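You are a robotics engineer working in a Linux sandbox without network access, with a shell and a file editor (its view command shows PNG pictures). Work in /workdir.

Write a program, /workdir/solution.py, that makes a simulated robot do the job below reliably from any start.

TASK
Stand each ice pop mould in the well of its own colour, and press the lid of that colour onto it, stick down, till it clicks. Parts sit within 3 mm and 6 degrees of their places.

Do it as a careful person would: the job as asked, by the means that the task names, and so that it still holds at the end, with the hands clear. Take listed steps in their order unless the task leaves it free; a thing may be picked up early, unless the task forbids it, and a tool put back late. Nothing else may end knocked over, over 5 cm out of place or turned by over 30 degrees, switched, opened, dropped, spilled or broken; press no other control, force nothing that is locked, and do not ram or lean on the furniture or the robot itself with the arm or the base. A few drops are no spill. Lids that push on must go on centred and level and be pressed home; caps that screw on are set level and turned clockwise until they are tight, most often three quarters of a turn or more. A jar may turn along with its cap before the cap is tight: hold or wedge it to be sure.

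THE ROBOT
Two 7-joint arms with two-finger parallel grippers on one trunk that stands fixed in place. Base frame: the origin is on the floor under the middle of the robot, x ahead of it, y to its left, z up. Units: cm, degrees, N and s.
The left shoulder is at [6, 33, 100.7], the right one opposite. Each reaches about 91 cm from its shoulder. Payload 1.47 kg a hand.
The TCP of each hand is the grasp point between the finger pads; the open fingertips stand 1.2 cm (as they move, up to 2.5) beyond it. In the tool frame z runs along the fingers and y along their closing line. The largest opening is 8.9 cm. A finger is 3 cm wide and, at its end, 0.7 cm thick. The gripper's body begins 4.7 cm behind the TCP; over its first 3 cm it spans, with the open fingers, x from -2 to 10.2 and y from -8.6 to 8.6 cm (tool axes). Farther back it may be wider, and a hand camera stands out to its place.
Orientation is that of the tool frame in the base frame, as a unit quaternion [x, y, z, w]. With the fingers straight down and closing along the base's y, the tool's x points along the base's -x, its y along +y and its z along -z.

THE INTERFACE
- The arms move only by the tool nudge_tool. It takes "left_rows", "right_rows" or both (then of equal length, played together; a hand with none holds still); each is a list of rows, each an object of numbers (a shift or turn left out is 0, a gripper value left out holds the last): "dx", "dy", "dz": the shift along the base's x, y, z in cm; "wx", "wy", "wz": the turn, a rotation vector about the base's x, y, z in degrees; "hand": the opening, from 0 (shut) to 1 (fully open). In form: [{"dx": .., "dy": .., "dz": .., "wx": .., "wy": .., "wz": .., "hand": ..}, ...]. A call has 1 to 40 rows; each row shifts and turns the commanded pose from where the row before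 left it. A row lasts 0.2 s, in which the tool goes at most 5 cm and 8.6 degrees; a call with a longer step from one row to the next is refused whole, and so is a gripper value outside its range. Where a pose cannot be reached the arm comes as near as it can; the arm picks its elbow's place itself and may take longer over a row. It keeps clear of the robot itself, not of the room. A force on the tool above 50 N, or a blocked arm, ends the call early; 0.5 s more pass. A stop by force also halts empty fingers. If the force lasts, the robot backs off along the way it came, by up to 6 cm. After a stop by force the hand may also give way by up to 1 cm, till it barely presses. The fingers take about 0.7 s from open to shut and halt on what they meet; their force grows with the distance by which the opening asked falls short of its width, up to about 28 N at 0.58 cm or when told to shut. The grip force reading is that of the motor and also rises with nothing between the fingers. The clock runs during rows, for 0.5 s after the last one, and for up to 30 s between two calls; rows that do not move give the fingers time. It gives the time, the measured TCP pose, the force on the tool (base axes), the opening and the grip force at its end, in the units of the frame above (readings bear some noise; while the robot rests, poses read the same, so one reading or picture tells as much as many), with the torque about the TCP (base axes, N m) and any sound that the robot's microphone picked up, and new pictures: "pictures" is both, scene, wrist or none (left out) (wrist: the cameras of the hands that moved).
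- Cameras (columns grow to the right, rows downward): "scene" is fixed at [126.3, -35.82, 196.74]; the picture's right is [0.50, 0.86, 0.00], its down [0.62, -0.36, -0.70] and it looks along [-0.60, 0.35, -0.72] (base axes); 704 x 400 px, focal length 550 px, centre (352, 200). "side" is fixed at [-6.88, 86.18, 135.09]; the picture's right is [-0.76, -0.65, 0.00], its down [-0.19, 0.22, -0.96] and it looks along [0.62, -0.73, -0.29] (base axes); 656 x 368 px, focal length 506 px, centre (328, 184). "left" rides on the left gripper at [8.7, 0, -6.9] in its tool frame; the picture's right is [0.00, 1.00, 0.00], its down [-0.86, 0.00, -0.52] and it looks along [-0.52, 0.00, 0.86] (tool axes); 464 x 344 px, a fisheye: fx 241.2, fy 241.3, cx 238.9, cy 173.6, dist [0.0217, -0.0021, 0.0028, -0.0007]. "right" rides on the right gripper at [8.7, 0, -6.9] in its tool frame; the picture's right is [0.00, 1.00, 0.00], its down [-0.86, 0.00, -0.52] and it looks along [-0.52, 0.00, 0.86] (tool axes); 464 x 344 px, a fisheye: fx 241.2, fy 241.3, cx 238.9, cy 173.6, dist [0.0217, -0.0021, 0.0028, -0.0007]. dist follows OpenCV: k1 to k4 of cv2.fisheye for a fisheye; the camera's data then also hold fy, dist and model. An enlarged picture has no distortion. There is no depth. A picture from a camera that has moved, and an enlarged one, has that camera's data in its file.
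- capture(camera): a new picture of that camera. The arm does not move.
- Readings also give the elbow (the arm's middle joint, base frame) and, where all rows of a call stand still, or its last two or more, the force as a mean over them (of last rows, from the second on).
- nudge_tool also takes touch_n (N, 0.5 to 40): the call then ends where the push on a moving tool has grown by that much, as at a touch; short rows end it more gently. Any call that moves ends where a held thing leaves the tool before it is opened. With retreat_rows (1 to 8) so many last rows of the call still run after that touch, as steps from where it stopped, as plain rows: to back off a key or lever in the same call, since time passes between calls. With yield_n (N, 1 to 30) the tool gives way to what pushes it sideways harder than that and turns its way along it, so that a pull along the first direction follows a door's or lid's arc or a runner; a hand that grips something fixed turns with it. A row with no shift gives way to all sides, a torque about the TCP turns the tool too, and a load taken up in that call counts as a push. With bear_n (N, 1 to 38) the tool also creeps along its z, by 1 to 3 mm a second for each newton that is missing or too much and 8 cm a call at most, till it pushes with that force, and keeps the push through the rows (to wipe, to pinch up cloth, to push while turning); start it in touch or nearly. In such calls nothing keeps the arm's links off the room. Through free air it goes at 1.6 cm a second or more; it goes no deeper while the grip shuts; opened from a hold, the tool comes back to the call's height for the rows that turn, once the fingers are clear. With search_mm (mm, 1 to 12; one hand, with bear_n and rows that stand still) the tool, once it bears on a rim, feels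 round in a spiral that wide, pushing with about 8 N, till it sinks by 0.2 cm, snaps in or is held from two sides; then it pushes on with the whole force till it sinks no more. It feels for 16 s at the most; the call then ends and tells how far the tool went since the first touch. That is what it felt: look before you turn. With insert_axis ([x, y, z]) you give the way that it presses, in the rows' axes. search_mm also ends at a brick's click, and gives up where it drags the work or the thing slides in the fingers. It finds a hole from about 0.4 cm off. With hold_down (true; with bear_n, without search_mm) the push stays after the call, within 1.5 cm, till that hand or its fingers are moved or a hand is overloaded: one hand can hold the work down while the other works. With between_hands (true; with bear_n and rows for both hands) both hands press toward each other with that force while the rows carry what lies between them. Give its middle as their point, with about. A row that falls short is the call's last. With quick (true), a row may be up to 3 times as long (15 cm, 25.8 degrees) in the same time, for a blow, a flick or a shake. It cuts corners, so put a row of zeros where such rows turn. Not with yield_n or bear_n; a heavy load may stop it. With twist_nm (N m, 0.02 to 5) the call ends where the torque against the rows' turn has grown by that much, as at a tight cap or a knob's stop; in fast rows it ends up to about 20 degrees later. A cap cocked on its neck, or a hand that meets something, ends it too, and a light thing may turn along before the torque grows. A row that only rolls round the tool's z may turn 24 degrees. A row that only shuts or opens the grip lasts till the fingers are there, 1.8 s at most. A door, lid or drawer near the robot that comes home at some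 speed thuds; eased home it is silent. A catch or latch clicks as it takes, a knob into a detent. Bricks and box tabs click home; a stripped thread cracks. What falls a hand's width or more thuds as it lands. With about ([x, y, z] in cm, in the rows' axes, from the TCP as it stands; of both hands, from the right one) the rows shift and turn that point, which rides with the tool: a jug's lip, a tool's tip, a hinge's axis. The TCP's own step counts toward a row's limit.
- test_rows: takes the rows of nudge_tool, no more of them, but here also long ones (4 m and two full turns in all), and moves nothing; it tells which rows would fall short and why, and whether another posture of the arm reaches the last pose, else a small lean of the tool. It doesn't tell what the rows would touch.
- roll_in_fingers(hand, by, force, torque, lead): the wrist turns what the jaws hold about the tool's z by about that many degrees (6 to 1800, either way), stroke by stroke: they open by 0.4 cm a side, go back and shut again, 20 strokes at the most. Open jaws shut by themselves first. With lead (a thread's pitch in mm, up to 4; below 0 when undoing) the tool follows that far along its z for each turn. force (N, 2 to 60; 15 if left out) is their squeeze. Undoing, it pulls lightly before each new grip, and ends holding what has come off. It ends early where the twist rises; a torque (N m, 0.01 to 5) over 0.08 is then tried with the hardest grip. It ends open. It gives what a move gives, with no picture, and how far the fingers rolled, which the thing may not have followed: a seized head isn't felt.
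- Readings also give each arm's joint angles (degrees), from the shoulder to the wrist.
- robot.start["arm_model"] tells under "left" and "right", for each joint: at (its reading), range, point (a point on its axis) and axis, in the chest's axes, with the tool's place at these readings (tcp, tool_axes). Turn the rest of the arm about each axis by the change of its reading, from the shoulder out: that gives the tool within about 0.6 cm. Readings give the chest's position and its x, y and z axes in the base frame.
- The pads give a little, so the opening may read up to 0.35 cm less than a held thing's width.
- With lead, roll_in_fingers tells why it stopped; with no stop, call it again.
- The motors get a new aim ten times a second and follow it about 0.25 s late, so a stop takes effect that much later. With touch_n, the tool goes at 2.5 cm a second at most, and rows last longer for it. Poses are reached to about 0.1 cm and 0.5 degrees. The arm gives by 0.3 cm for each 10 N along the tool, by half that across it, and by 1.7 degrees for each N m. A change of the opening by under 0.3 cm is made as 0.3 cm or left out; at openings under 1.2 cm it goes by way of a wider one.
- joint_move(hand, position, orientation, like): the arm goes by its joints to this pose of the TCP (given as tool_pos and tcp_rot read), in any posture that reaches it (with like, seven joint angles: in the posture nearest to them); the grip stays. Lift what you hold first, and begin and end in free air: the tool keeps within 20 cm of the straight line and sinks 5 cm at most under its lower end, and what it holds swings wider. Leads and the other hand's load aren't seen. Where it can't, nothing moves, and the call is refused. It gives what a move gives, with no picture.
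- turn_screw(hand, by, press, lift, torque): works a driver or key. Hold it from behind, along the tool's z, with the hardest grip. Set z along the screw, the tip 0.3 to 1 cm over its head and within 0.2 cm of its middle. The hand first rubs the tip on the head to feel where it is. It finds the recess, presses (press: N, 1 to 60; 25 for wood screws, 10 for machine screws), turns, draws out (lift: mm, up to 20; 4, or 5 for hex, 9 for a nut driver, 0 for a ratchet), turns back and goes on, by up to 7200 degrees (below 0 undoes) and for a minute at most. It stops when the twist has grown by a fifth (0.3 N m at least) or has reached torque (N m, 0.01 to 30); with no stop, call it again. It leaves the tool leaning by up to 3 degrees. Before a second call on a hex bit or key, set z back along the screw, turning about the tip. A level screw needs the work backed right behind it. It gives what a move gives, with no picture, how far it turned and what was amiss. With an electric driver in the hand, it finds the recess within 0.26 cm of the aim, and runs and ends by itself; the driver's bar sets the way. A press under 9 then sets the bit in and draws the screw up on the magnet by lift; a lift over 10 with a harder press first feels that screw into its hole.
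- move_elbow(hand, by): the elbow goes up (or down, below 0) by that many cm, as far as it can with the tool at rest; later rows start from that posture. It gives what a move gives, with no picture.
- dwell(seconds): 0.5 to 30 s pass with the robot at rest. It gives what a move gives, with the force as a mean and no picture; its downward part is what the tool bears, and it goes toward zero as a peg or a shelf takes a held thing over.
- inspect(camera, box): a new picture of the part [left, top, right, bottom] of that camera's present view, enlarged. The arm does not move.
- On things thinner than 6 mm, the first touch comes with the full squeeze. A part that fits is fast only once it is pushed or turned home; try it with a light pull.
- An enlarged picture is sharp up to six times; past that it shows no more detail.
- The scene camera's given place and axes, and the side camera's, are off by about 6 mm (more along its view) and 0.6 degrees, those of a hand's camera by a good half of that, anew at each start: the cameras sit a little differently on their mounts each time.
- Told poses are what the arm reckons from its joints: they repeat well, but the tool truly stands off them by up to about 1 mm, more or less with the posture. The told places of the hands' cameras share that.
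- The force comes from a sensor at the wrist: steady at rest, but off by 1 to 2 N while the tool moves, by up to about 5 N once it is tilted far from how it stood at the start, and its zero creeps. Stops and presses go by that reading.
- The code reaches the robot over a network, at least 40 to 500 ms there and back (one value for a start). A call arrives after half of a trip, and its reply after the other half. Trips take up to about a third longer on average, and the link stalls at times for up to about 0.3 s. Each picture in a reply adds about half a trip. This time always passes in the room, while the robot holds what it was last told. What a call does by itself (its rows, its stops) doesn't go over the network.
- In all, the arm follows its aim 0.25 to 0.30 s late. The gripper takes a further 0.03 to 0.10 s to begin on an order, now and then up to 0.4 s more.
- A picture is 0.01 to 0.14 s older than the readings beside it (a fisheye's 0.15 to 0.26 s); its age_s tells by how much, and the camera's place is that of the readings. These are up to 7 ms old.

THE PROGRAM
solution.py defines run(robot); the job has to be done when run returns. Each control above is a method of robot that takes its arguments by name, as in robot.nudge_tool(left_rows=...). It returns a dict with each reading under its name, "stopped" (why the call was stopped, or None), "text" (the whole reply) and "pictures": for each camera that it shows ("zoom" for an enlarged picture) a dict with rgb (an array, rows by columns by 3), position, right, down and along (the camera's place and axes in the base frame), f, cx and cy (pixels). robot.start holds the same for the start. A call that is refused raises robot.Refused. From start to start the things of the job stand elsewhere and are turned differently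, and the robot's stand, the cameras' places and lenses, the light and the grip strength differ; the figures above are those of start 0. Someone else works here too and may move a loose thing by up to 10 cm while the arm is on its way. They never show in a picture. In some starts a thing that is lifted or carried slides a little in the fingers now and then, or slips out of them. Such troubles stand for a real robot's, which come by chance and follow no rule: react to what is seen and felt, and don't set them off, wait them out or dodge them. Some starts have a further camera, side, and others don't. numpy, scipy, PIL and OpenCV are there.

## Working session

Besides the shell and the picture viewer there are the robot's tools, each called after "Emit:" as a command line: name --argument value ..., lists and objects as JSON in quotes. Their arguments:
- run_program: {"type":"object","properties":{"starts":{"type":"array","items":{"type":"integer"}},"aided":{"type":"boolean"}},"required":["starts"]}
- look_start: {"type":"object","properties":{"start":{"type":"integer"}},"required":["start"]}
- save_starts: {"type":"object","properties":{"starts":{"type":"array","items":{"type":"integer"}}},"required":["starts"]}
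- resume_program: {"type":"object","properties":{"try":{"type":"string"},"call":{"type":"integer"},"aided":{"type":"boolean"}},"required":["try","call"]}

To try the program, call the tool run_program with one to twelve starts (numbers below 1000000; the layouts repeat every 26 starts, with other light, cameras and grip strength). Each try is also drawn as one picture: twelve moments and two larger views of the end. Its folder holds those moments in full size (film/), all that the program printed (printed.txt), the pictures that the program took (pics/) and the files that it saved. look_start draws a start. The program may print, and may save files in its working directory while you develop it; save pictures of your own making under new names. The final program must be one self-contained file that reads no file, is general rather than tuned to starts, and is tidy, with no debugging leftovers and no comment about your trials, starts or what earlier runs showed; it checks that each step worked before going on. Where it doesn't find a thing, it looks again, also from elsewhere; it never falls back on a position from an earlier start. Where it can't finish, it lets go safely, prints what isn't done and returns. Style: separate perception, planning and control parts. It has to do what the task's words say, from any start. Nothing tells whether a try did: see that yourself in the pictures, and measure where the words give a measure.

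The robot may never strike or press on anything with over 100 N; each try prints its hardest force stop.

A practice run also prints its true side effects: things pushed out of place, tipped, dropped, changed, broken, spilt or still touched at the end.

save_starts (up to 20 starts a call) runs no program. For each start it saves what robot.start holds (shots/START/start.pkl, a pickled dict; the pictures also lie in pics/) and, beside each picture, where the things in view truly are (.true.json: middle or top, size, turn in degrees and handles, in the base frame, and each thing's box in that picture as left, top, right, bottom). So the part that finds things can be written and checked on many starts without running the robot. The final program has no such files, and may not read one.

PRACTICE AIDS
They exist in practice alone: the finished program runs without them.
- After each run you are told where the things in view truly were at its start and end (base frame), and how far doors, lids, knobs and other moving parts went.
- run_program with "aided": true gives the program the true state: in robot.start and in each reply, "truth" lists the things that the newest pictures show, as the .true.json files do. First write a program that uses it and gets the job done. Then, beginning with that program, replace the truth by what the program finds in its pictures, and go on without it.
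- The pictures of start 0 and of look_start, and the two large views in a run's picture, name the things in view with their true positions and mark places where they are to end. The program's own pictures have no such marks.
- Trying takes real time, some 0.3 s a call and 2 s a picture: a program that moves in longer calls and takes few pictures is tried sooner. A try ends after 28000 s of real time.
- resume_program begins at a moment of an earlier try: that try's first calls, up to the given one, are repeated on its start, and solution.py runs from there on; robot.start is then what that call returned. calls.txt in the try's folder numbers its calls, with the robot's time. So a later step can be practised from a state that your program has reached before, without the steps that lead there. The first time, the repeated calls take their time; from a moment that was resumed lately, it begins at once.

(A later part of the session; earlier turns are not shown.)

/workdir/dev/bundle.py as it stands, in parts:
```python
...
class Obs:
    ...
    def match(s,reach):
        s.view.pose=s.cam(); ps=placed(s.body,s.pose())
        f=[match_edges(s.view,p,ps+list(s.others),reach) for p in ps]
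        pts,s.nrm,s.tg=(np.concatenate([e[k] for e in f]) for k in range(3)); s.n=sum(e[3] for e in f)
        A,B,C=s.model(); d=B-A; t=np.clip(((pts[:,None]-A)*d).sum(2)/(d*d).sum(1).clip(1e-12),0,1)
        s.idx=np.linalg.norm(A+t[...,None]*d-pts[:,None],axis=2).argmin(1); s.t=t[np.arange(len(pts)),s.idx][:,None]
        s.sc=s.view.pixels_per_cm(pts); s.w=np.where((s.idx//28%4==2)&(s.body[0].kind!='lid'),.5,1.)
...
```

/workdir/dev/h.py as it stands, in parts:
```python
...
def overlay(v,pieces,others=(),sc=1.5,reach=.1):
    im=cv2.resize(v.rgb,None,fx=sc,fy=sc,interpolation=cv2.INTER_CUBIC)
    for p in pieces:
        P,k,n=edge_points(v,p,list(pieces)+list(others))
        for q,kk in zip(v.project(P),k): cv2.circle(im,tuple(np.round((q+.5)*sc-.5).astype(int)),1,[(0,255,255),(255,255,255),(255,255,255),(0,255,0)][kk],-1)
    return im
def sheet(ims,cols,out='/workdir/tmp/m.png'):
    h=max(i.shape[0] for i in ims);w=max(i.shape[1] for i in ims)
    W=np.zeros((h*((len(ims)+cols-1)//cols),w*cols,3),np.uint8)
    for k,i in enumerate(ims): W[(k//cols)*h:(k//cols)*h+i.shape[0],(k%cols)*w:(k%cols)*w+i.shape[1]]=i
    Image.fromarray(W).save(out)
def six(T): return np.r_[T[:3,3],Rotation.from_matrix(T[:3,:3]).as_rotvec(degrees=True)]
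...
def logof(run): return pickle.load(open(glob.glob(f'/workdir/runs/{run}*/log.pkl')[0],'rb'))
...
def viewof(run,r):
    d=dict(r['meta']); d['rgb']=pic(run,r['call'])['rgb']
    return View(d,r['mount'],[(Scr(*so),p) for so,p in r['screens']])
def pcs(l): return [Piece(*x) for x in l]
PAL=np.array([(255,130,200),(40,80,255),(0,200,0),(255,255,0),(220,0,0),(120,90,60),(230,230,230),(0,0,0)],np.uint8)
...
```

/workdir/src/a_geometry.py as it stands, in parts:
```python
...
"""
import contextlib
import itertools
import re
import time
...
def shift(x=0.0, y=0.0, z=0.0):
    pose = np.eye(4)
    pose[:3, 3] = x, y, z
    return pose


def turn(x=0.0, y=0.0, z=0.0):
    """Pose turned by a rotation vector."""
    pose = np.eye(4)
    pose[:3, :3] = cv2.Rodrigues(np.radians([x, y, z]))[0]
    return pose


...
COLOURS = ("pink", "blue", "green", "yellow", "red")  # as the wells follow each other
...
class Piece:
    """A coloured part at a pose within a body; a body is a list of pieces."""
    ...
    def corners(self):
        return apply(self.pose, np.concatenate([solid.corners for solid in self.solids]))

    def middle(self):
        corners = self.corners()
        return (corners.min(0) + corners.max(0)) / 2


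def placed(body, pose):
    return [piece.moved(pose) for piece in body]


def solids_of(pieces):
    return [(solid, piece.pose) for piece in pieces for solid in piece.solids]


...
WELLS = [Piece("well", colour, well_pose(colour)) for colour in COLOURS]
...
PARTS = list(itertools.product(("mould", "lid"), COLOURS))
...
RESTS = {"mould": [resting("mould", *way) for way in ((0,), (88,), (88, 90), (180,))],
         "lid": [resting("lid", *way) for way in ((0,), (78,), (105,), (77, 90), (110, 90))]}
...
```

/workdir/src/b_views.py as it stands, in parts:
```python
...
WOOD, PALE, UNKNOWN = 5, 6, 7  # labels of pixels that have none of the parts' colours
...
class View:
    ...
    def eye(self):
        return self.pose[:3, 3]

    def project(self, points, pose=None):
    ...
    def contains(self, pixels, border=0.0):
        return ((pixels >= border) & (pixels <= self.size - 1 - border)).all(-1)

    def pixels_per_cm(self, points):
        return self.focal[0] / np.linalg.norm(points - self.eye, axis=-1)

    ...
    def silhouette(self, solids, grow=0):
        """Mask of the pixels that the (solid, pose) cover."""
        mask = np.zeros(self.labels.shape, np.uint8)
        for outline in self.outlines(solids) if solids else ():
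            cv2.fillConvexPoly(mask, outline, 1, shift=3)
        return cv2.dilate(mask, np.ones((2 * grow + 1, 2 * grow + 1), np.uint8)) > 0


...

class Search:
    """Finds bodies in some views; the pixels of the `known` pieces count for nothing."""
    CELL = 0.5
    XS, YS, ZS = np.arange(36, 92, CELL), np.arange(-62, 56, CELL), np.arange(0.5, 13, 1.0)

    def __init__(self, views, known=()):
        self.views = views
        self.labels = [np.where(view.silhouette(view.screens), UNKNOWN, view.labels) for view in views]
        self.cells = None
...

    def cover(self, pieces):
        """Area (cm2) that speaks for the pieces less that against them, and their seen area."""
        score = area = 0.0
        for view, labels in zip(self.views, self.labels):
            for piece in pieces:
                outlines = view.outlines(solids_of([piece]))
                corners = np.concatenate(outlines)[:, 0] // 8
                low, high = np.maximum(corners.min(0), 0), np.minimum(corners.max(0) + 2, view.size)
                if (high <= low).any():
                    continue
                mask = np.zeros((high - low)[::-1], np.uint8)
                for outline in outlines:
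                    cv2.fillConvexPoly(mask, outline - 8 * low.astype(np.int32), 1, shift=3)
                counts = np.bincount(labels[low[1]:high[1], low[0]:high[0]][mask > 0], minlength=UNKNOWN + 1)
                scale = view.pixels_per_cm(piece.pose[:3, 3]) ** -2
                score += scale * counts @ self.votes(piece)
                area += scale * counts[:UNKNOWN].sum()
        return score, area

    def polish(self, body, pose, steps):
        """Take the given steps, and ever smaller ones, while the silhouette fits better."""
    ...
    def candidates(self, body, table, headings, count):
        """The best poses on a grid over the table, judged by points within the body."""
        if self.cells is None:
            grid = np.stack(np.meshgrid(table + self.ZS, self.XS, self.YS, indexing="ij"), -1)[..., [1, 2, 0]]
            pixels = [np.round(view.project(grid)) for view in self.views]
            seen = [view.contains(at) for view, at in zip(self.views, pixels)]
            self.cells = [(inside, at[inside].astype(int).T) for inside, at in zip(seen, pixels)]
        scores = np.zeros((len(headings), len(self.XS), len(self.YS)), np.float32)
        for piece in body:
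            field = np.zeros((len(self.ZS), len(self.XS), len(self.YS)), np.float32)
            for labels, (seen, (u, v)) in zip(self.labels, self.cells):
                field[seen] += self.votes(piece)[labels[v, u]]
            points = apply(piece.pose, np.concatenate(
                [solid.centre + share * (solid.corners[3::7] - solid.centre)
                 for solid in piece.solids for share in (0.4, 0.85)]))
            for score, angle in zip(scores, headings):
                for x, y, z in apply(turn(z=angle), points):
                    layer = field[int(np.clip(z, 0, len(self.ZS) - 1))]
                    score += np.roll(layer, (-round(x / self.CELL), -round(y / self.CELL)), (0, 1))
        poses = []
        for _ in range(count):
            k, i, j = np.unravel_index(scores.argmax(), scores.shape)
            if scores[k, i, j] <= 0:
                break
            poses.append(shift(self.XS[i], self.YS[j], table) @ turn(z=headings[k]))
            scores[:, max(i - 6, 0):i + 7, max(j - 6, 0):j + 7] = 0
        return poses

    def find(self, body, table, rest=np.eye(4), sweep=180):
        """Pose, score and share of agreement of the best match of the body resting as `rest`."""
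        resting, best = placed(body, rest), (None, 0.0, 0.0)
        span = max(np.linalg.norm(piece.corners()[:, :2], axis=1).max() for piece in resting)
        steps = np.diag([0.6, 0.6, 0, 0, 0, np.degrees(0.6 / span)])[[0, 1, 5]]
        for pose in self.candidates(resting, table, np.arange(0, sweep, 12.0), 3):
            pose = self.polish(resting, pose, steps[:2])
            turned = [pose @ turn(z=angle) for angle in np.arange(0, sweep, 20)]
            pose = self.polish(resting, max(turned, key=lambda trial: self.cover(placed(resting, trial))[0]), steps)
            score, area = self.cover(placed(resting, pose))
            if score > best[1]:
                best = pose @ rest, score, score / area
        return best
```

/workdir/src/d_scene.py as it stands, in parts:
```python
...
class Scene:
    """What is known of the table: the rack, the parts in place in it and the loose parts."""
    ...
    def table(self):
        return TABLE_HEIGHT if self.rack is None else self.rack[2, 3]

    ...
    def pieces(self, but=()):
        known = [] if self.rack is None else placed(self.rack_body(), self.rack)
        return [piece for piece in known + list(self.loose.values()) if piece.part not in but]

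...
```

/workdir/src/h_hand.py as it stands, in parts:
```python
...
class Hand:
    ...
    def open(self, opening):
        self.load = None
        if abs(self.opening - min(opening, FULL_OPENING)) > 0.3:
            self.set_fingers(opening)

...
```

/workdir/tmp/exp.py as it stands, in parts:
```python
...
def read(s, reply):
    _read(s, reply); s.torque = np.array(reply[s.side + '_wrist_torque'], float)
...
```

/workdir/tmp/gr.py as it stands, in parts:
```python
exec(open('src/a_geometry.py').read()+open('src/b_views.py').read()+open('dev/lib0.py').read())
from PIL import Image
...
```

```bash
cd /workdir; ls runs | tail -20; for s in 2 4 7; do echo == $s; head -40 runs/017_start$s*/printed.txt | cut -c1-200; done
```

```text
003_start0
004_start0
005_start0
006_start9
007_start0
008_start0
009_start0
010_start0
011_start0
012_start0
013_start0
013_start1
015_start1
016_start1
017_start2
017_start3
017_start4
017_start6
017_start7
017_start8
== 2
  33.3 c20 calibrate [-0.02  0.23  0.12 -0.38 -0.43  0.21] [ 63.85   4.14  89.99  -0.    -0.04 120.98] 0.60 from [ 64.29   4.32  89.49   0.     0.   121.66]
  53.5 c31 calibrate [ 0.27 -0.2   0.04  0.11 -0.45  0.62] [ 63.9    3.97  90.01   0.07  -0.12 120.55] 0.54 from [ 63.75   4.07  90.23  -0.01  -0.04 121.38]
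  53.5 c31 parts: missing [] seated [] cpu 5.4
       ('mould', 'pink') [ 53.94 -17.66  90.01] axis [0. 0. 1.] yaw 162
       ('mould', 'blue') [56.2  29.71 90.01] axis [0. 0. 1.] yaw -29
       ('mould', 'green') [63.93 31.58 90.01] axis [0. 0. 1.] yaw 139
       ('mould', 'yellow') [56.37 23.48 90.01] axis [0. 0. 1.] yaw 72
       ('mould', 'red') [50.8  37.65 90.01] axis [0. 0. 1.] yaw -85
       ('lid', 'pink') [73.71 40.41 90.01] axis [0. 0. 1.] yaw 30
       ('lid', 'blue') [ 62.68 -19.5   90.01] axis [0. 0. 1.] yaw 0
       ('lid', 'green') [ 71.75 -18.05  90.01] axis [0. 0. 1.] yaw -170
       ('lid', 'yellow') [54.87 -9.4  90.01] axis [0. 0. 1.] yaw 24
       ('lid', 'red') [ 65.   -10.    90.01] axis [0. 0. 1.] yaw 174
  53.5 c31 PLAN ('mould', 'pink') Fetch  1.27 left 2.76 [ 53.94 -17.66  98.24] [ 0.84 -0.27  0.47] [ 0.45 -0.14 -0.88] [ 53.94 -17.66 110.24] [ 51.  27.   0.  67. -17.  62.  38.] cpu 2.6
  66.2 c34     measure_loose ('mould', 'pink') p15 [  0.91  -0.47  -0.03  -0.01  -0.01 -19.08] 0.38 n8 cpu 0.4
Setback: the pink mould isn't seen where it was.
  80.9 c43 parts: missing [] seated [] cpu 2.2
       ('mould', 'blue') [56.2  29.71 90.01] axis [0. 0. 1.] yaw -29
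       ('mould', 'green') [63.93 31.58 90.01] axis [0. 0. 1.] yaw 139
       ('mould', 'yellow') [56.37 23.48 90.01] axis [0. 0. 1.] yaw 72
       ('mould', 'red') [50.8  37.65 90.01] axis [0. 0. 1.] yaw -85
       ('lid', 'pink') [73.71 40.41 90.01] axis [0. 0. 1.] yaw 30
       ('lid', 'green') [ 71.75 -18.05  90.01] axis [0. 0. 1.] yaw -170
       ('lid', 'yellow') [54.87 -9.4  90.01] axis [0. 0. 1.] yaw 24
       ('mould', 'pink') [ 53.96 -17.36  98.38] axis [ 0.  0. -1.] yaw 155
       ('lid', 'blue') [ 62.73 -19.86  89.95] axis [0. 0. 1.] yaw 168
       ('lid', 'red') [ 65.   -10.    89.95] axis [0. 0. 1.] yaw 162
  80.9 c43 PLAN ('mould', 'pink') Fetch relay 3.68 right 4.1 [ 53.11 -19.16  96.88] [-0.3  -0.64 -0.71] [ 0.3   0.64 -0.71] [ 47.35 -20.86 108.88] [ -1. -26.   0. 134.  48.  60.  93.] cpu 12.8
 103.1 c46     measure_loose ('mould', 'pink') p21 [  3.14   2.45  -2.64 -24.81  68.67  44.67] 0.13 n12 cpu 0.5
Setback: the pink mould isn't seen where it was.
 121.1 c56 parts: missing [] seated [] cpu 2.5
       ('mould', 'blue') [56.2  29.71 90.01] axis [0. 0. 1.] yaw -29
       ('mould', 'green') [63.93 31.58 90.01] axis [0. 0. 1.] yaw 139
       ('mould', 'yellow') [56.37 23.48 90.01] axis [0. 0. 1.] yaw 72
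       ('mould', 'red') [50.8  37.65 90.01] axis [0. 0. 1.] yaw -85
       ('lid', 'pink') [73.71 40.41 90.01] axis [0. 0. 1.] yaw 30
       ('lid', 'green') [ 71.75 -18.05  90.01] axis [0. 0. 1.] yaw -170
       ('mould', 'pink') [ 53.85 -17.22  89.92] axis [0. 0. 1.] yaw 151
       ('lid', 'blue') [ 62.62 -19.8   89.92] axis [0. 0. 1.] yaw -10
       ('lid', 'yellow') [54.88 -9.37 89.92] axis [0. 0. 1.] yaw 24
== 4
  32.4 c20 calibrate [ 0.25  0.3   0.43  0.18 -0.01  0.14] [ 52.24   1.05  90.07   0.12   0.05 -16.35] 0.59 from [ 52.32   1.08  90.15   0.     0.   -17.29]
  54.6 c31 calibrate [-0.04  0.31 -0.31  0.04 -0.01  0.25] [ 52.27   1.1   90.05   0.06   0.1  -16.51] 0.65 from [ 52.35   1.02  89.77   0.12   0.05 -16.35]
  54.6 c31 parts: missing [] seated [] cpu 6.1
       ('mould', 'pink') [ 59.29 -37.48  90.05] axis [0. 0. 1.] yaw -179
       ('mould', 'blue') [58.64 20.77 90.05] axis [0. 0. 1.] yaw 160
       ('mould', 'green') [68.72 -6.01 90.05] axis [0. 0. 1.] yaw 119
       ('mould', 'yellow') [69.76 21.8  90.05] axis [0. 0. 1.] yaw 167
       ('mould', 'red') [63.91  6.84 90.05] axis [0. 0. 1.] yaw 60
       ('lid', 'pink') [52.28 31.6  90.05] axis [0. 0. 1.] yaw 72
       ('lid', 'blue') [ 57.71 -27.06  90.05] axis [0. 0. 1.] yaw -175
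       ('lid', 'green') [ 65.71 -24.67  90.05] axis [0. 0. 1.] yaw 168
       ('lid', 'yellow') [ 53.48 -18.92  90.05] axis [0. 0. 1.] yaw 16
       ('lid', 'red') [ 63.67 -17.63  90.05] axis [0. 0. 1.] yaw 35
  54.6 c31 PLAN ('mould', 'pink') Fetch  0.13 right 2.76 [ 59.29 -37.48  98.28] [ 1.    0.02 -0.  ] [-0. -0. -1.] [ 59.29 -37.48 110.28] [-5. 12.  0. 79. -0. 88. -6.] cpu 1.1
  68.0 c35     measure_loose ('mould', 'pink') p15 [ 1.83 -0.29 -0.   -0.   -0.   -9.98] 0.38 n8 cpu 0.4
Setback: the pink mould isn't seen where it was.
  85.0 c45 parts: missing [('mould', 'pink')] seated [] cpu 3.3
       ('mould', 'green') [68.72 -6.01 90.05] axis [0. 0. 1.] yaw 119
       ('mould', 'yellow') [69.76 21.8  90.05] axis [0. 0. 1.] yaw 167
       ('mould', 'red') [63.91  6.84 90.05] axis [0. 0. 1.] yaw 60
       ('lid', 'pink') [52.28 31.6  90.05] axis [0. 0. 1.] yaw 72
       ('lid', 'green') [ 65.71 -24.67  90.05] axis [0. 0. 1.] yaw 168
       ('mould', 'blue') [58.6  20.72 89.88] axis [0. 0. 1.] yaw 160
       ('lid', 'blue') [ 57.73 -27.18  89.88] axis [0. 0. 1.] yaw -1
       ('lid', 'yellow') [ 53.5  -18.88  89.88] axis [0. 0. 1.] yaw 25
       ('lid', 'red') [ 63.82 -17.52  89.88] axis [0. 0. 1.] yaw 20
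 112.4 c59 parts: missing [] seated [] cpu 7.2
       ('mould', 'yellow') [69.76 21.8  90.05] axis [0. 0. 1.] yaw 167
       ('mould', 'red') [63.91  6.84 90.05] axis [0. 0. 1.] yaw 60
       ('lid', 'yellow') [ 53.5  -18.88  89.88] axis [0. 0. 1.] yaw 25
       ('mould', 'pink') [51.88 31.64 89.79] axis [0. 0. 1.] yaw -102
       ('mould', 'blue') [58.5  21.   89.79] axis [0. 0. 1.] yaw 144
       ('mould', 'green') [68.94 -5.83 89.79] axis [0. 0. 1.] yaw 115
       ('lid', 'pink') [ 59.68 -37.68  89.79] axis [0. 0. 1.] yaw -6
       ('lid', 'blue') [ 57.88 -27.    89.79] axis [0. 0. 1.] yaw 16
       ('lid', 'green') [ 65.62 -24.52  89.79] axis [0. 0. 1.] yaw 174
       ('lid', 'red') [ 63.9  -17.55  89.79] axis [0. 0. 1.] yaw 45
 112.4 c59 PLAN ('mould', 'pink') Fetch  0.37 left 2.76 [51.88 31.64 98.02] [ 0.21  0.98 -0.  ] [-0. -0. -1.] [ 51.88  31.64 110.02] [ 2. -3.  0. 99. -0. 85. 79.] cpu 0.8
 129.3 c63     measure_loose ('mould', 'pink') p27 [ 0.04 -0.28  0.13 -0.14  0.05 -4.79] 0.94 n1 cpu 0.0
 134.5 c65    feel left 0.00 off [ 0.03 -0.01 -0.03  0.18 -0.31 -0.36]
== 7
  31.2 c20 calibrate [ 0.24  0.23 -0.26  0.07 -0.43 -0.  ] [ 55.95 -12.24  89.92  -0.08   0.04 -11.85] 0.65 from [ 55.98 -12.19  89.7    0.     0.   -11.7 ]
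  51.5 c31 calibrate [ 0.25  0.16  0.15  0.26 -0.14 -0.2 ] [ 55.85 -12.24  90.    -0.03   0.1  -11.76] 0.64 from [ 55.89 -12.15  90.07  -0.08   0.04 -12.25]
  51.5 c31 parts: missing [('lid', 'red')] seated [] cpu 5.1
       ('mould', 'pink') [56.28 15.01 90.  ] axis [0. 0. 1.] yaw 143
       ('mould', 'blue') [ 66.2  -13.47  90.  ] axis [0. 0. 1.] yaw 84
       ('mould', 'green') [72.16  4.23 90.  ] axis [0. 0. 1.] yaw 52
       ('mould', 'yellow') [63.37 11.24 90.  ] axis [0. 0. 1.] yaw 103
       ('mould', 'red') [61.62  4.2  90.  ] axis [0. 0. 1.] yaw 17
       ('lid', 'pink') [ 53.82 -43.86  90.  ] axis [0. 0. 1.] yaw 147
       ('lid', 'blue') [ 56.65 -34.62  90.  ] axis [0. 0. 1.] yaw 168
       ('lid', 'green') [ 69.38 -39.56  90.  ] axis [0. 0. 1.] yaw 173
       ('lid', 'yellow') [ 53.54 -28.32  90.  ] axis [0. 0. 1.] yaw -29
  78.5 c44 parts: missing [('lid', 'red')] seated [] cpu 2.2
       ('mould', 'pink') [56.28 15.01 90.  ] axis [0. 0. 1.] yaw 143
       ('mould', 'green') [72.16  4.23 90.  ] axis [0. 0. 1.] yaw 52
       ('mould', 'yellow') [63.37 11.24 90.  ] axis [0. 0. 1.] yaw 103
       ('mould', 'red') [61.62  4.2  90.  ] axis [0. 0. 1.] yaw 17
       ('lid', 'pink') [ 53.82 -43.86  90.  ] axis [0. 0. 1.] yaw 147
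       ('lid', 'blue') [ 56.65 -34.62  90.  ] axis [0. 0. 1.] yaw 168
       ('lid', 'green') [ 69.38 -39.56  90.  ] axis [0. 0. 1.] yaw 173
       ('lid', 'yellow') [ 53.54 -28.32  90.  ] axis [0. 0. 1.] yaw -29
       ('mould', 'blue') [ 66.43 -13.38  89.96] axis [0. 0. 1.] yaw 75
  78.5 c44 PLAN ('mould', 'pink') Fetch  1.02 left 2.76 [56.28 15.01 98.23] [ 0.7  -0.54  0.47] [ 0.37 -0.29 -0.88] [ 56.28  15.01 110.19] [ 16.  -9.   0. 114.  13.  49. -27.] cpu 1.2
  88.9 c48     measure_loose ('mould', 'pink') p21 [-0.03  0.02  0.01 -0.04  0.05  5.45] 0.93 n1 cpu 0.1
  93.9 c50    feel left 0.00 off [-0.03  0.01 -0.02 -0.02  0.02 -0.29]
  95.1 c51    grip 2.75 of 2.76 [-0.3 -0.2 -0.2]
  96.7 c52 PLAN ('mould', 'pink') Visit  0.36 [ 54.15 -20.88  99.22] [ 0.87 -0.18  0.47] [ 0.46 -0.09 -0.88] [ 50.15 -16.4  110.19] [ 54.  21.   0.  76. -21.  63.  49.] cpu 0.0
  99.6 c55     measure_load ('mould', 'pink') p23 [ 0.09 -0.05 -0.05 -0.25  0.01 -0.61] 0.76 n1 cpu 0.0
  99.6 c56     measure_rack ('well', 'pink') p24 [-0.09  0.03  0.01  0.   -0.   -0.3 ] 0.62 n5 cpu 0.7
 106.5 c58    feel left 0.56 off [-0.01  0.    0.56  0.08 -0.25 -0.09]
 109.4 c61     measure_seated ('mould', 'pink') p25 [ 0.01  0.01  0.05 -0.07 -0.13 -0.21] 0.97 n1 cpu 0.0
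 109.4 c61 PLAN ('lid', 'pink') Fetch  1.31 right 0.44 [ 53.82 -43.86  98.63] [ 0.83 -0.55 -0.  ] [-0.  0. -1.] [ 53.82 -43.86 110.6 ] [-13.   3.   0.  91.  -0.  86.  21.] cpu 1.6
 115.7 c65     measure_loose ('lid', 'pink') p27 [ 0.01 -0.13 -0.09  0.08  0.06  2.4 ] 0.79 n1 cpu 0.1
 121.3 c67    feel left 0.00 off [ 0.06  0.   -0.06  0.07  0.02  0.05]
 122.5 c68    grip 0.44 of 0.44 [-0.1  0.1  0. ]
 124.1 c69 PLAN ('lid', 'pink') Handover  1.36 2.18 [-0.47  0.    0.88] [ 58.    -8.63 111.97] [-0.  1.  0.] [ -0.  15.   0. 108.  90.  90.  13.] cpu 0.6
 124.1 c69    via 1
 130.4 c73     measure_load ('lid', 'pink') p28 [-0.17  0.01 -0.07 -0.47 -0.    0.07] 0.71 n8 cpu 0.7
 135.3 c75    feel left 0.00 off [ 0.02  0.05  0.03 -0.14  0.12  0.14]
 136.5 c76    grip 1.99 of 2.18 [-0.1 -0.4  0.3]
```

```bash
cd /workdir; cat > tmp/s1.py <<'E'
exec(open('/workdir/dev/h.py').read())
ims=[]
for run in ['017_start2','017_start4','017_start7']:
    r=[x for x in logof(run) if x['what']=='parts'][0]
    for v in r['views'][:4]:
        v=viewof(run,v); ims.append(v.rgb)
sheet(ims,4)
E
python tmp/s1.py
```

```text
(no output)
```

View /workdir/tmp/m.png

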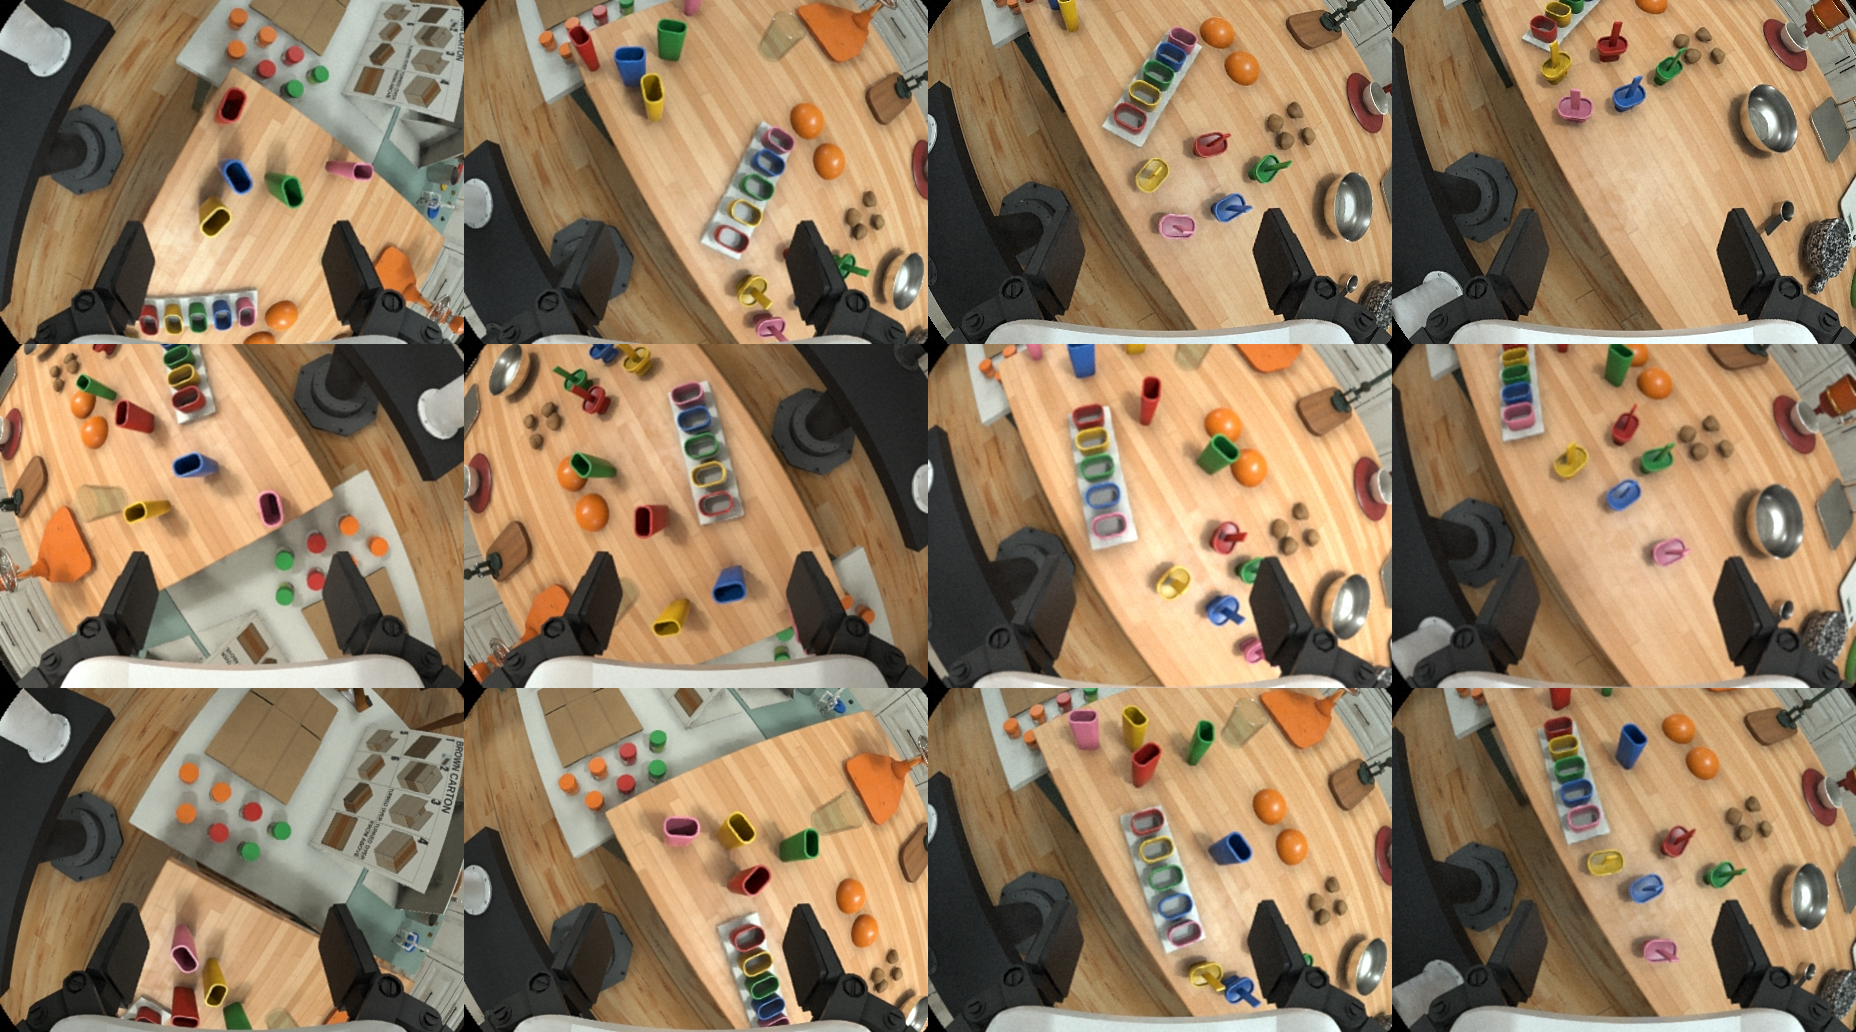

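```bash
cd /workdir; cat > tmp/s2.py <<'E'
exec(open('/workdir/dev/h.py').read())
run='017_start7'
r=[x for x in logof(run) if x['what']=='parts'][0]
V=[viewof(run,v) for v in r['views']]
sc=Scene(); sc.rack=r['rack']; sc.loose={p.part:p for p in pcs(r['loose'])}
S=Search(V,sc.pieces())
for rest in RESTS['lid'][:2]:
    body=placed([Piece('lid','red')],rest)
    for p in S.candidates(body,90,np.arange(0,180,12.),6):
        print(six(p),S.cover(placed(body,p)))
    print(S.find([Piece('lid','red')],90,rest))
sheet([PAL[l] for l in S.labels],2)
E
python tmp/s2.py
```

```text
[ 65. -31.  90.   0.   0. 156.] (np.float64(1.2230835034097156), np.float64(23.467119837037167))
(array([[ -0.99,   0.17,   0.  ,  64.9 ],
       [ -0.17,  -0.99,   0.  , -30.85],
       [  0.  ,   0.  ,   1.  ,  90.  ],
       [  0.  ,   0.  ,   0.  ,   1.  ]]), np.float64(3.472483246599805), np.float64(0.1529850683452079))
[ 68. -29.  90.   0.   0. 132.] (np.float64(-9.936006337541384), np.float64(30.306123313089206))
(None, 0.0, 0.0)
```

View /workdir/tmp/m.png

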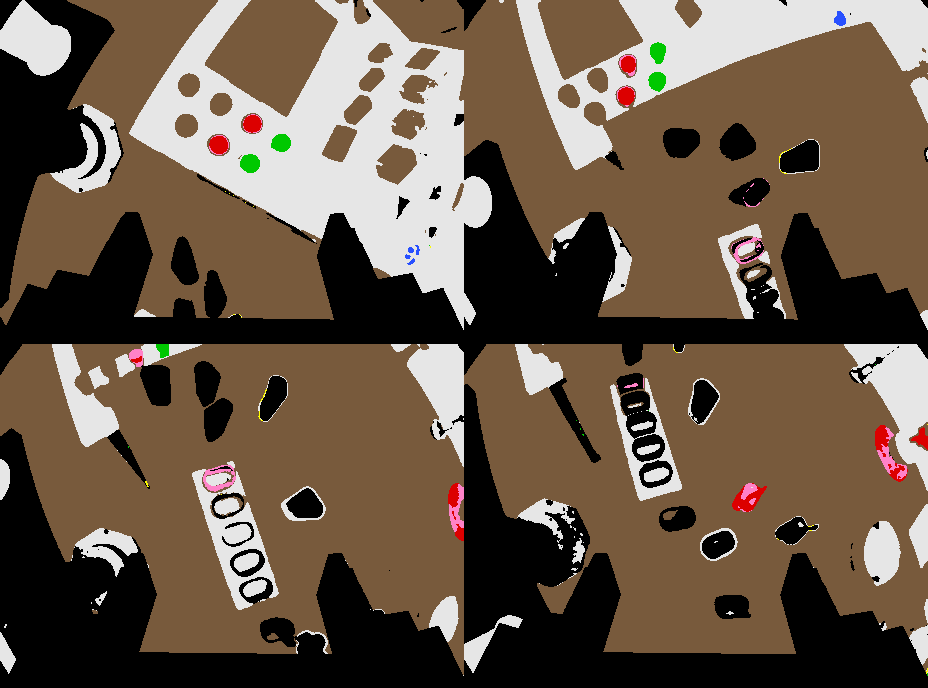

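```bash
cd /workdir; cp -r src bak/src04; python - <<'E'
import re
p='src/b_views.py'; s=open(p).read()
a=s.index('class Search:'); b=s.index('    def cover(self')
s=s[:a]+'''Match = namedtuple("Match", "score share pose")


class Search:
    """Finds bodies in some views; the pixels of the `known` pieces count for nothing."""
    CELL = 0.5
    XS, YS, ZS = np.arange(36, 92, CELL), np.arange(-62, 56, CELL), np.arange(0.5, 13, 1.0)

    def __init__(self, views, known=()):
        self.views = views
        self.labels = [np.where(view.silhouette(view.screens), UNKNOWN, view.labels) for view in views]
        self.cells = {}
        self.explain(known)

    def explain(self, pieces):
        for view, labels in zip(self.views, self.labels):
            for piece in pieces:
                grow = min(int(0.25 * view.pixels_per_cm(piece.pose[:3, 3])), 20)
                covered = view.silhouette(solids_of([piece]), grow)
                labels[covered & (self.votes(piece)[labels] > 0)] = UNKNOWN

    def branch(self):
        """A copy that can be told of pieces without changing this search."""
        branch = copy.copy(self)
        branch.labels = [labels.copy() for labels in self.labels]
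        return branch

    @staticmethod
    def votes(piece):
        """What each label says for the piece being there."""
        votes = np.array([-0.25] * len(COLOURS) + [-1.0, -0.05 if piece.kind == "well" else -0.6, -0.05])
        votes[COLOURS.index(piece.colour)] = 1.0
        if piece.colour == "red":
            votes[COLOURS.index("pink")] = 0.5  # its gloss looks pink
        return votes.astype(np.float32)

'''+s[b:]
s=s.replace('''        if self.cells is None:
''','''        if table not in self.cells:
''').replace("self.cells = [(inside, at","self.cells[table] = [(inside, at").replace("zip(self.labels, self.cells):","zip(self.labels, self.cells[table]):")
a=s.index('    def find(self, body')
s=s[:a]+'''    def match(self, body, pose):
        score, area = self.cover(placed(body, pose))
        return Match(score, score / max(area, 6.0), pose)

    def matches(self, body, table, rest=np.eye(4), sweep=180):
        """Matches of the body, resting as `rest`, at the likeliest places on the table."""
        resting = placed(body, rest)
        span = max(np.linalg.norm(piece.corners()[:, :2], axis=1).max() for piece in resting)
        steps = np.diag([0.6, 0.6, 0, 0, 0, np.degrees(0.6 / span)])[[0, 1, 5]]
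        for pose in self.candidates(resting, table, np.arange(0, sweep, 12.0), 4):
            pose = self.polish(resting, pose, steps[:2])
            turned = [pose @ turn(z=angle) for angle in np.arange(0, sweep, 20)]
            pose = self.polish(resting, max(turned, key=lambda trial: self.match(resting, trial).score), steps)
            yield self.match(body, pose @ rest)
'''
open(p,'w').write(s)
p='src/a_geometry.py'; s=open(p).read()
s=s.replace("import contextlib\n","import contextlib\nimport copy\n")
open(p,'w').write(s)
E
cat > tmp/s3.py <<'E'
exec(open('/workdir/dev/h.py').read())
# for true-ish standing parts: scores of each rest hypothesis near the same place
for run in sys.argv[1:]:
    r=[x for x in logof(run) if x['what']=='parts'][0]
    V=[viewof(run,v) for v in r['views']]
    S=Search(V,placed(WELLS,r['rack'])); print(run)
    for part in PARTS:
        t=''
        for i,rest in enumerate(RESTS[part[0]]):
            M=sorted(S.matches([Piece(*part)],r['rack'][2,3],rest,360 if i else 180),key=lambda m:-m.score)[:3 if i==0 else 2]
            t+=' |'+' '.join('(%.0f,%.0f)%.0f/%.2f'%(*Piece(*part,m.pose).middle()[:2],m.score,m.share) for m in M if m.share>.25)
        print(part[0][0],part[1][:3],t)
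E
(python tmp/s3.py 013_start1 017_start2 > tmp/a.txt &  python tmp/s3.py 017_start4 017_start7 > tmp/b.txt; wait); cat tmp/a.txt tmp/b.txt
```

```text
013_start1
m pin  |(62,-9)90/0.71 (62,-9)90/0.71 (43,-47)16/0.79 |(42,-49)20/0.84 (42,-49)20/0.82 | |(62,-9)57/0.63 (43,-47)12/0.80
m blu  |(44,6)72/0.66 (44,6)72/0.66 (55,-37)24/0.51 | |(53,-38)16/0.34 |(44,6)44/0.55 (44,6)44/0.54
m gre  |(54,15)69/0.76 (54,15)68/0.73 |(54,18)35/0.27 |(54,18)36/0.40 (54,18)36/0.40 |(54,15)41/0.68 (54,15)41/0.65
m yel  |(54,21)69/0.68 (54,21)69/0.68 (54,21)69/0.68 | |(54,20)21/0.25 (53,20)21/0.25 |(54,21)43/0.62 (54,21)43/0.62
m red  |(61,6)75/0.68 (62,-9)37/0.29 |(42,-49)9/0.39 | |(61,6)49/0.62
l pin  |(62,-9)61/0.58 (44,-47)21/0.95 (44,-47)21/0.94 |(41,-48)15/0.82 (43,-46)13/0.50 |(42,-48)14/0.76 |(63,-11)30/0.34 (62,-8)26/0.27 |(63,-11)32/0.40 (62,-8)28/0.32
l blu  |(44,6)46/0.52 (55,-37)32/0.77 |(55,-37)17/0.29 (57,-38)15/0.31 |(55,-40)18/0.41 (54,-38)16/0.36 |(44,6)33/0.37 (43,8)24/0.29 |(43,8)29/0.39 (44,5)25/0.34
l gre  |(54,15)47/0.63 (54,15)47/0.64 (63,-37)15/0.47 |(54,18)26/0.29 (54,18)26/0.29 |(55,18)25/0.32 |(54,15)31/0.48 (54,18)26/0.43 |(54,17)29/0.54 (54,17)29/0.55
l yel  |(54,21)44/0.56 (54,21)43/0.52 (54,21)42/0.58 | |(54,20)23/0.26 (55,24)21/0.27 |(54,20)28/0.43 (54,23)21/0.34 |(54,20)26/0.45 (54,23)25/0.43
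l red  |(61,6)54/0.58 (62,-21)49/0.59 | | |(62,9)24/0.30 (61,5)23/0.27 |(61,8)27/0.37 (61,4)24/0.31
017_start2
m pin  |(54,-18)31/0.43 (74,40)31/0.74 (74,40)30/0.73 |(77,42)17/0.29 (77,42)17/0.29 |(76,41)29/0.64 (76,41)29/0.63 |(54,-18)22/0.47 (74,40)21/0.63
m blu  |(56,30)38/0.59 | | |(56,30)25/0.55 (63,-20)10/0.25
m gre  |(64,32)56/0.82 (64,32)56/0.82 (72,-18)28/0.28 |(66,34)31/0.36 |(66,34)27/0.41 |(64,32)37/0.79 (72,-18)23/0.32
m yel  |(56,23)61/0.80 (56,23)61/0.80 (54,-10)26/0.28 | |(57,26)37/0.47 (57,26)37/0.47 |(56,24)37/0.72 (56,24)37/0.70
m red  |(51,37)37/0.69 (74,40)13/0.31 | |(51,40)30/0.51 (51,40)30/0.51 |(51,38)26/0.70
l pin  |(54,-18)49/0.78 (74,40)22/0.63 (74,40)22/0.62 |(76,42)16/0.41 (76,42)16/0.41 |(76,42)20/0.47 (76,42)20/0.46 |(53,-17)25/0.43 (75,41)22/0.64 |(55,-19)24/0.48 (53,-17)21/0.40
l blu  |(63,-20)32/0.66 (57,30)28/0.50 | | |(56,29)20/0.38 (65,-20)17/0.46 |(64,-20)16/0.40 (57,32)16/0.38
l gre  |(72,-18)59/0.76 (64,32)42/0.85 |(66,34)25/0.45 (64,32)23/0.36 |(66,34)28/0.55 (71,-18)24/0.30 |(70,-18)36/0.51 (63,32)32/0.63 |(70,-18)32/0.56 (73,-18)29/0.46
l yel  |(55,-9)48/0.60 (57,23)45/0.65 (57,23)45/0.65 | |(57,25)20/0.27 |(57,26)32/0.55 (57,23)30/0.45 |(57,25)32/0.57 (57,22)23/0.39
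l red  |(65,-10)33/0.62 (51,38)30/0.67 (54,-18)20/0.33 |(51,40)14/0.26 | |(51,38)22/0.48 (51,41)21/0.62 |(51,40)22/0.61 (51,40)22/0.60
017_start4
m pin  |(59,-37)24/0.48 (52,32)23/0.70 | |(62,-39)20/0.44 |(60,-38)16/0.51 (59,-38)16/0.47
m blu  |(59,21)51/0.56 (58,-27)25/0.32 | | |(59,21)33/0.54 (58,-27)20/0.35
m gre  |(69,-6)95/0.68 | | |(69,-6)65/0.63
m yel  |(70,22)56/0.75 (70,22)56/0.75 (54,-19)25/0.26 | |(72,23)24/0.30 |(70,22)36/0.65 (70,22)36/0.65
m red  |(64,7)71/0.66 (64,-18)34/0.29 (52,32)9/0.27 | | |(64,7)47/0.62 (64,-18)27/0.32
l pin  |(60,-38)33/0.82 (52,32)19/0.48 |(58,-38)20/0.41 (62,-39)18/0.45 |(61,-39)19/0.48 (58,-38)16/0.39 |(58,-38)23/0.58 (62,-39)19/0.70 |(61,-39)20/0.63 (58,-38)17/0.52
l blu  |(58,-27)44/0.61 (59,21)36/0.52 | |(58,-29)20/0.27 |(59,20)25/0.36 (56,-27)25/0.36 |(56,-27)25/0.47 (59,23)23/0.41
l gre  |(69,-6)66/0.59 (66,-25)41/0.58 | | |(70,-8)29/0.31 |(70,-7)34/0.40 (68,-5)28/0.31
l yel  |(53,-19)48/0.60 (70,22)42/0.70 (70,22)42/0.70 | |(73,23)18/0.31 |(69,22)23/0.38 (72,22)22/0.45 |(72,22)21/0.47 (53,-20)19/0.32
l red  |(64,-18)59/0.60 (64,7)53/0.61 (60,-38)15/0.37 |(65,-20)27/0.27 |(64,-20)28/0.32 |(63,-17)29/0.33 (64,-20)25/0.32 |(64,-19)27/0.38 (65,8)26/0.38
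017_start7
m pin  |(56,15)78/0.81 (53,-43)11/0.39 | | |(56,15)46/0.73 (54,-43)7/0.35
m blu  |(66,-13)37/0.53 (56,-34)24/0.48 | |(59,-36)16/0.29 (55,-35)13/0.26 |(66,-14)25/0.51 (57,-35)17/0.48
m gre  |(72,4)54/0.75 (72,4)54/0.75 | |(75,5)25/0.34 |(73,4)34/0.62 (73,4)34/0.62
m yel  |(63,11)71/0.70 (53,-29)20/0.35 | | |(64,11)46/0.65 (53,-28)15/0.41
m red  |(62,4)60/0.62 (56,15)35/0.37 | | |(62,4)37/0.53 (56,15)19/0.29
l pin  |(57,15)52/0.67 (54,-44)18/0.75 | |(57,17)21/0.26 |(56,14)26/0.39 (57,14)26/0.39 |(56,17)30/0.54 (57,17)26/0.44
l blu  |(57,-35)32/0.72 (67,-13)30/0.60 |(59,-35)17/0.35 (57,-34)16/0.26 |(69,-11)17/0.33 (58,-36)15/0.32 |(66,-14)23/0.45 (56,-35)22/0.49 |(68,-12)20/0.49 (58,-35)20/0.53
l gre  |(73,4)40/0.72 (73,4)40/0.73 (69,-40)18/0.66 | |(75,4)16/0.28 |(71,4)29/0.53 (75,5)24/0.56 |(74,5)23/0.55 (72,4)18/0.39
l yel  |(64,11)54/0.66 (54,-28)31/0.65 | |(65,13)22/0.28 |(64,10)28/0.38 (64,13)25/0.36 |(64,13)29/0.47 (64,10)28/0.43
l red  |(62,5)48/0.56 (57,15)20/0.26 (65,-31)8/0.34 | | |(61,4)30/0.37 (62,3)29/0.36 |(62,6)30/0.41 (61,3)26/0.37
```

```bash
cd /workdir; cat > tmp/s2.py <<'E'
exec(open('/workdir/dev/h.py').read())
run='017_start7'
r=[x for x in logof(run) if x['what']=='parts'][1]
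V=[viewof(run,v) for v in r['views']]
p=Piece('lid','red',shift(64.9,-30.85,90)@turn(z=10))
ims=[]
for v in V:
    c=v.project(p.middle()); 
    if not v.contains(c,-10): continue
    print(Search([v]).cover([p]))
    im=overlay(v,[p],sc=6); L=cv2.resize(PAL[Search([v]).labels[0]],None,fx=6,fy=6,interpolation=0)
    c=np.clip(6*c,150,6*v.size-150).astype(int)
    ims.append(np.vstack([x[c[1]-150:c[1]+150,c[0]-150:c[0]+150] for x in (im,L)]))
sheet(ims,len(ims))
E
python tmp/s2.py
```

```text
(np.float64(-1.7709210436745935), np.float64(0.0))
(np.float64(-1.5390955792030563), np.float64(0.0))
(np.float64(11.176773458370857), np.float64(22.666604942725783))
(np.float64(8.677960420679893), np.float64(25.02233986427328))
(np.float64(9.144393265833205), np.float64(26.44471241613874))
(np.float64(14.835178324680394), np.float64(26.542712216237284))
```

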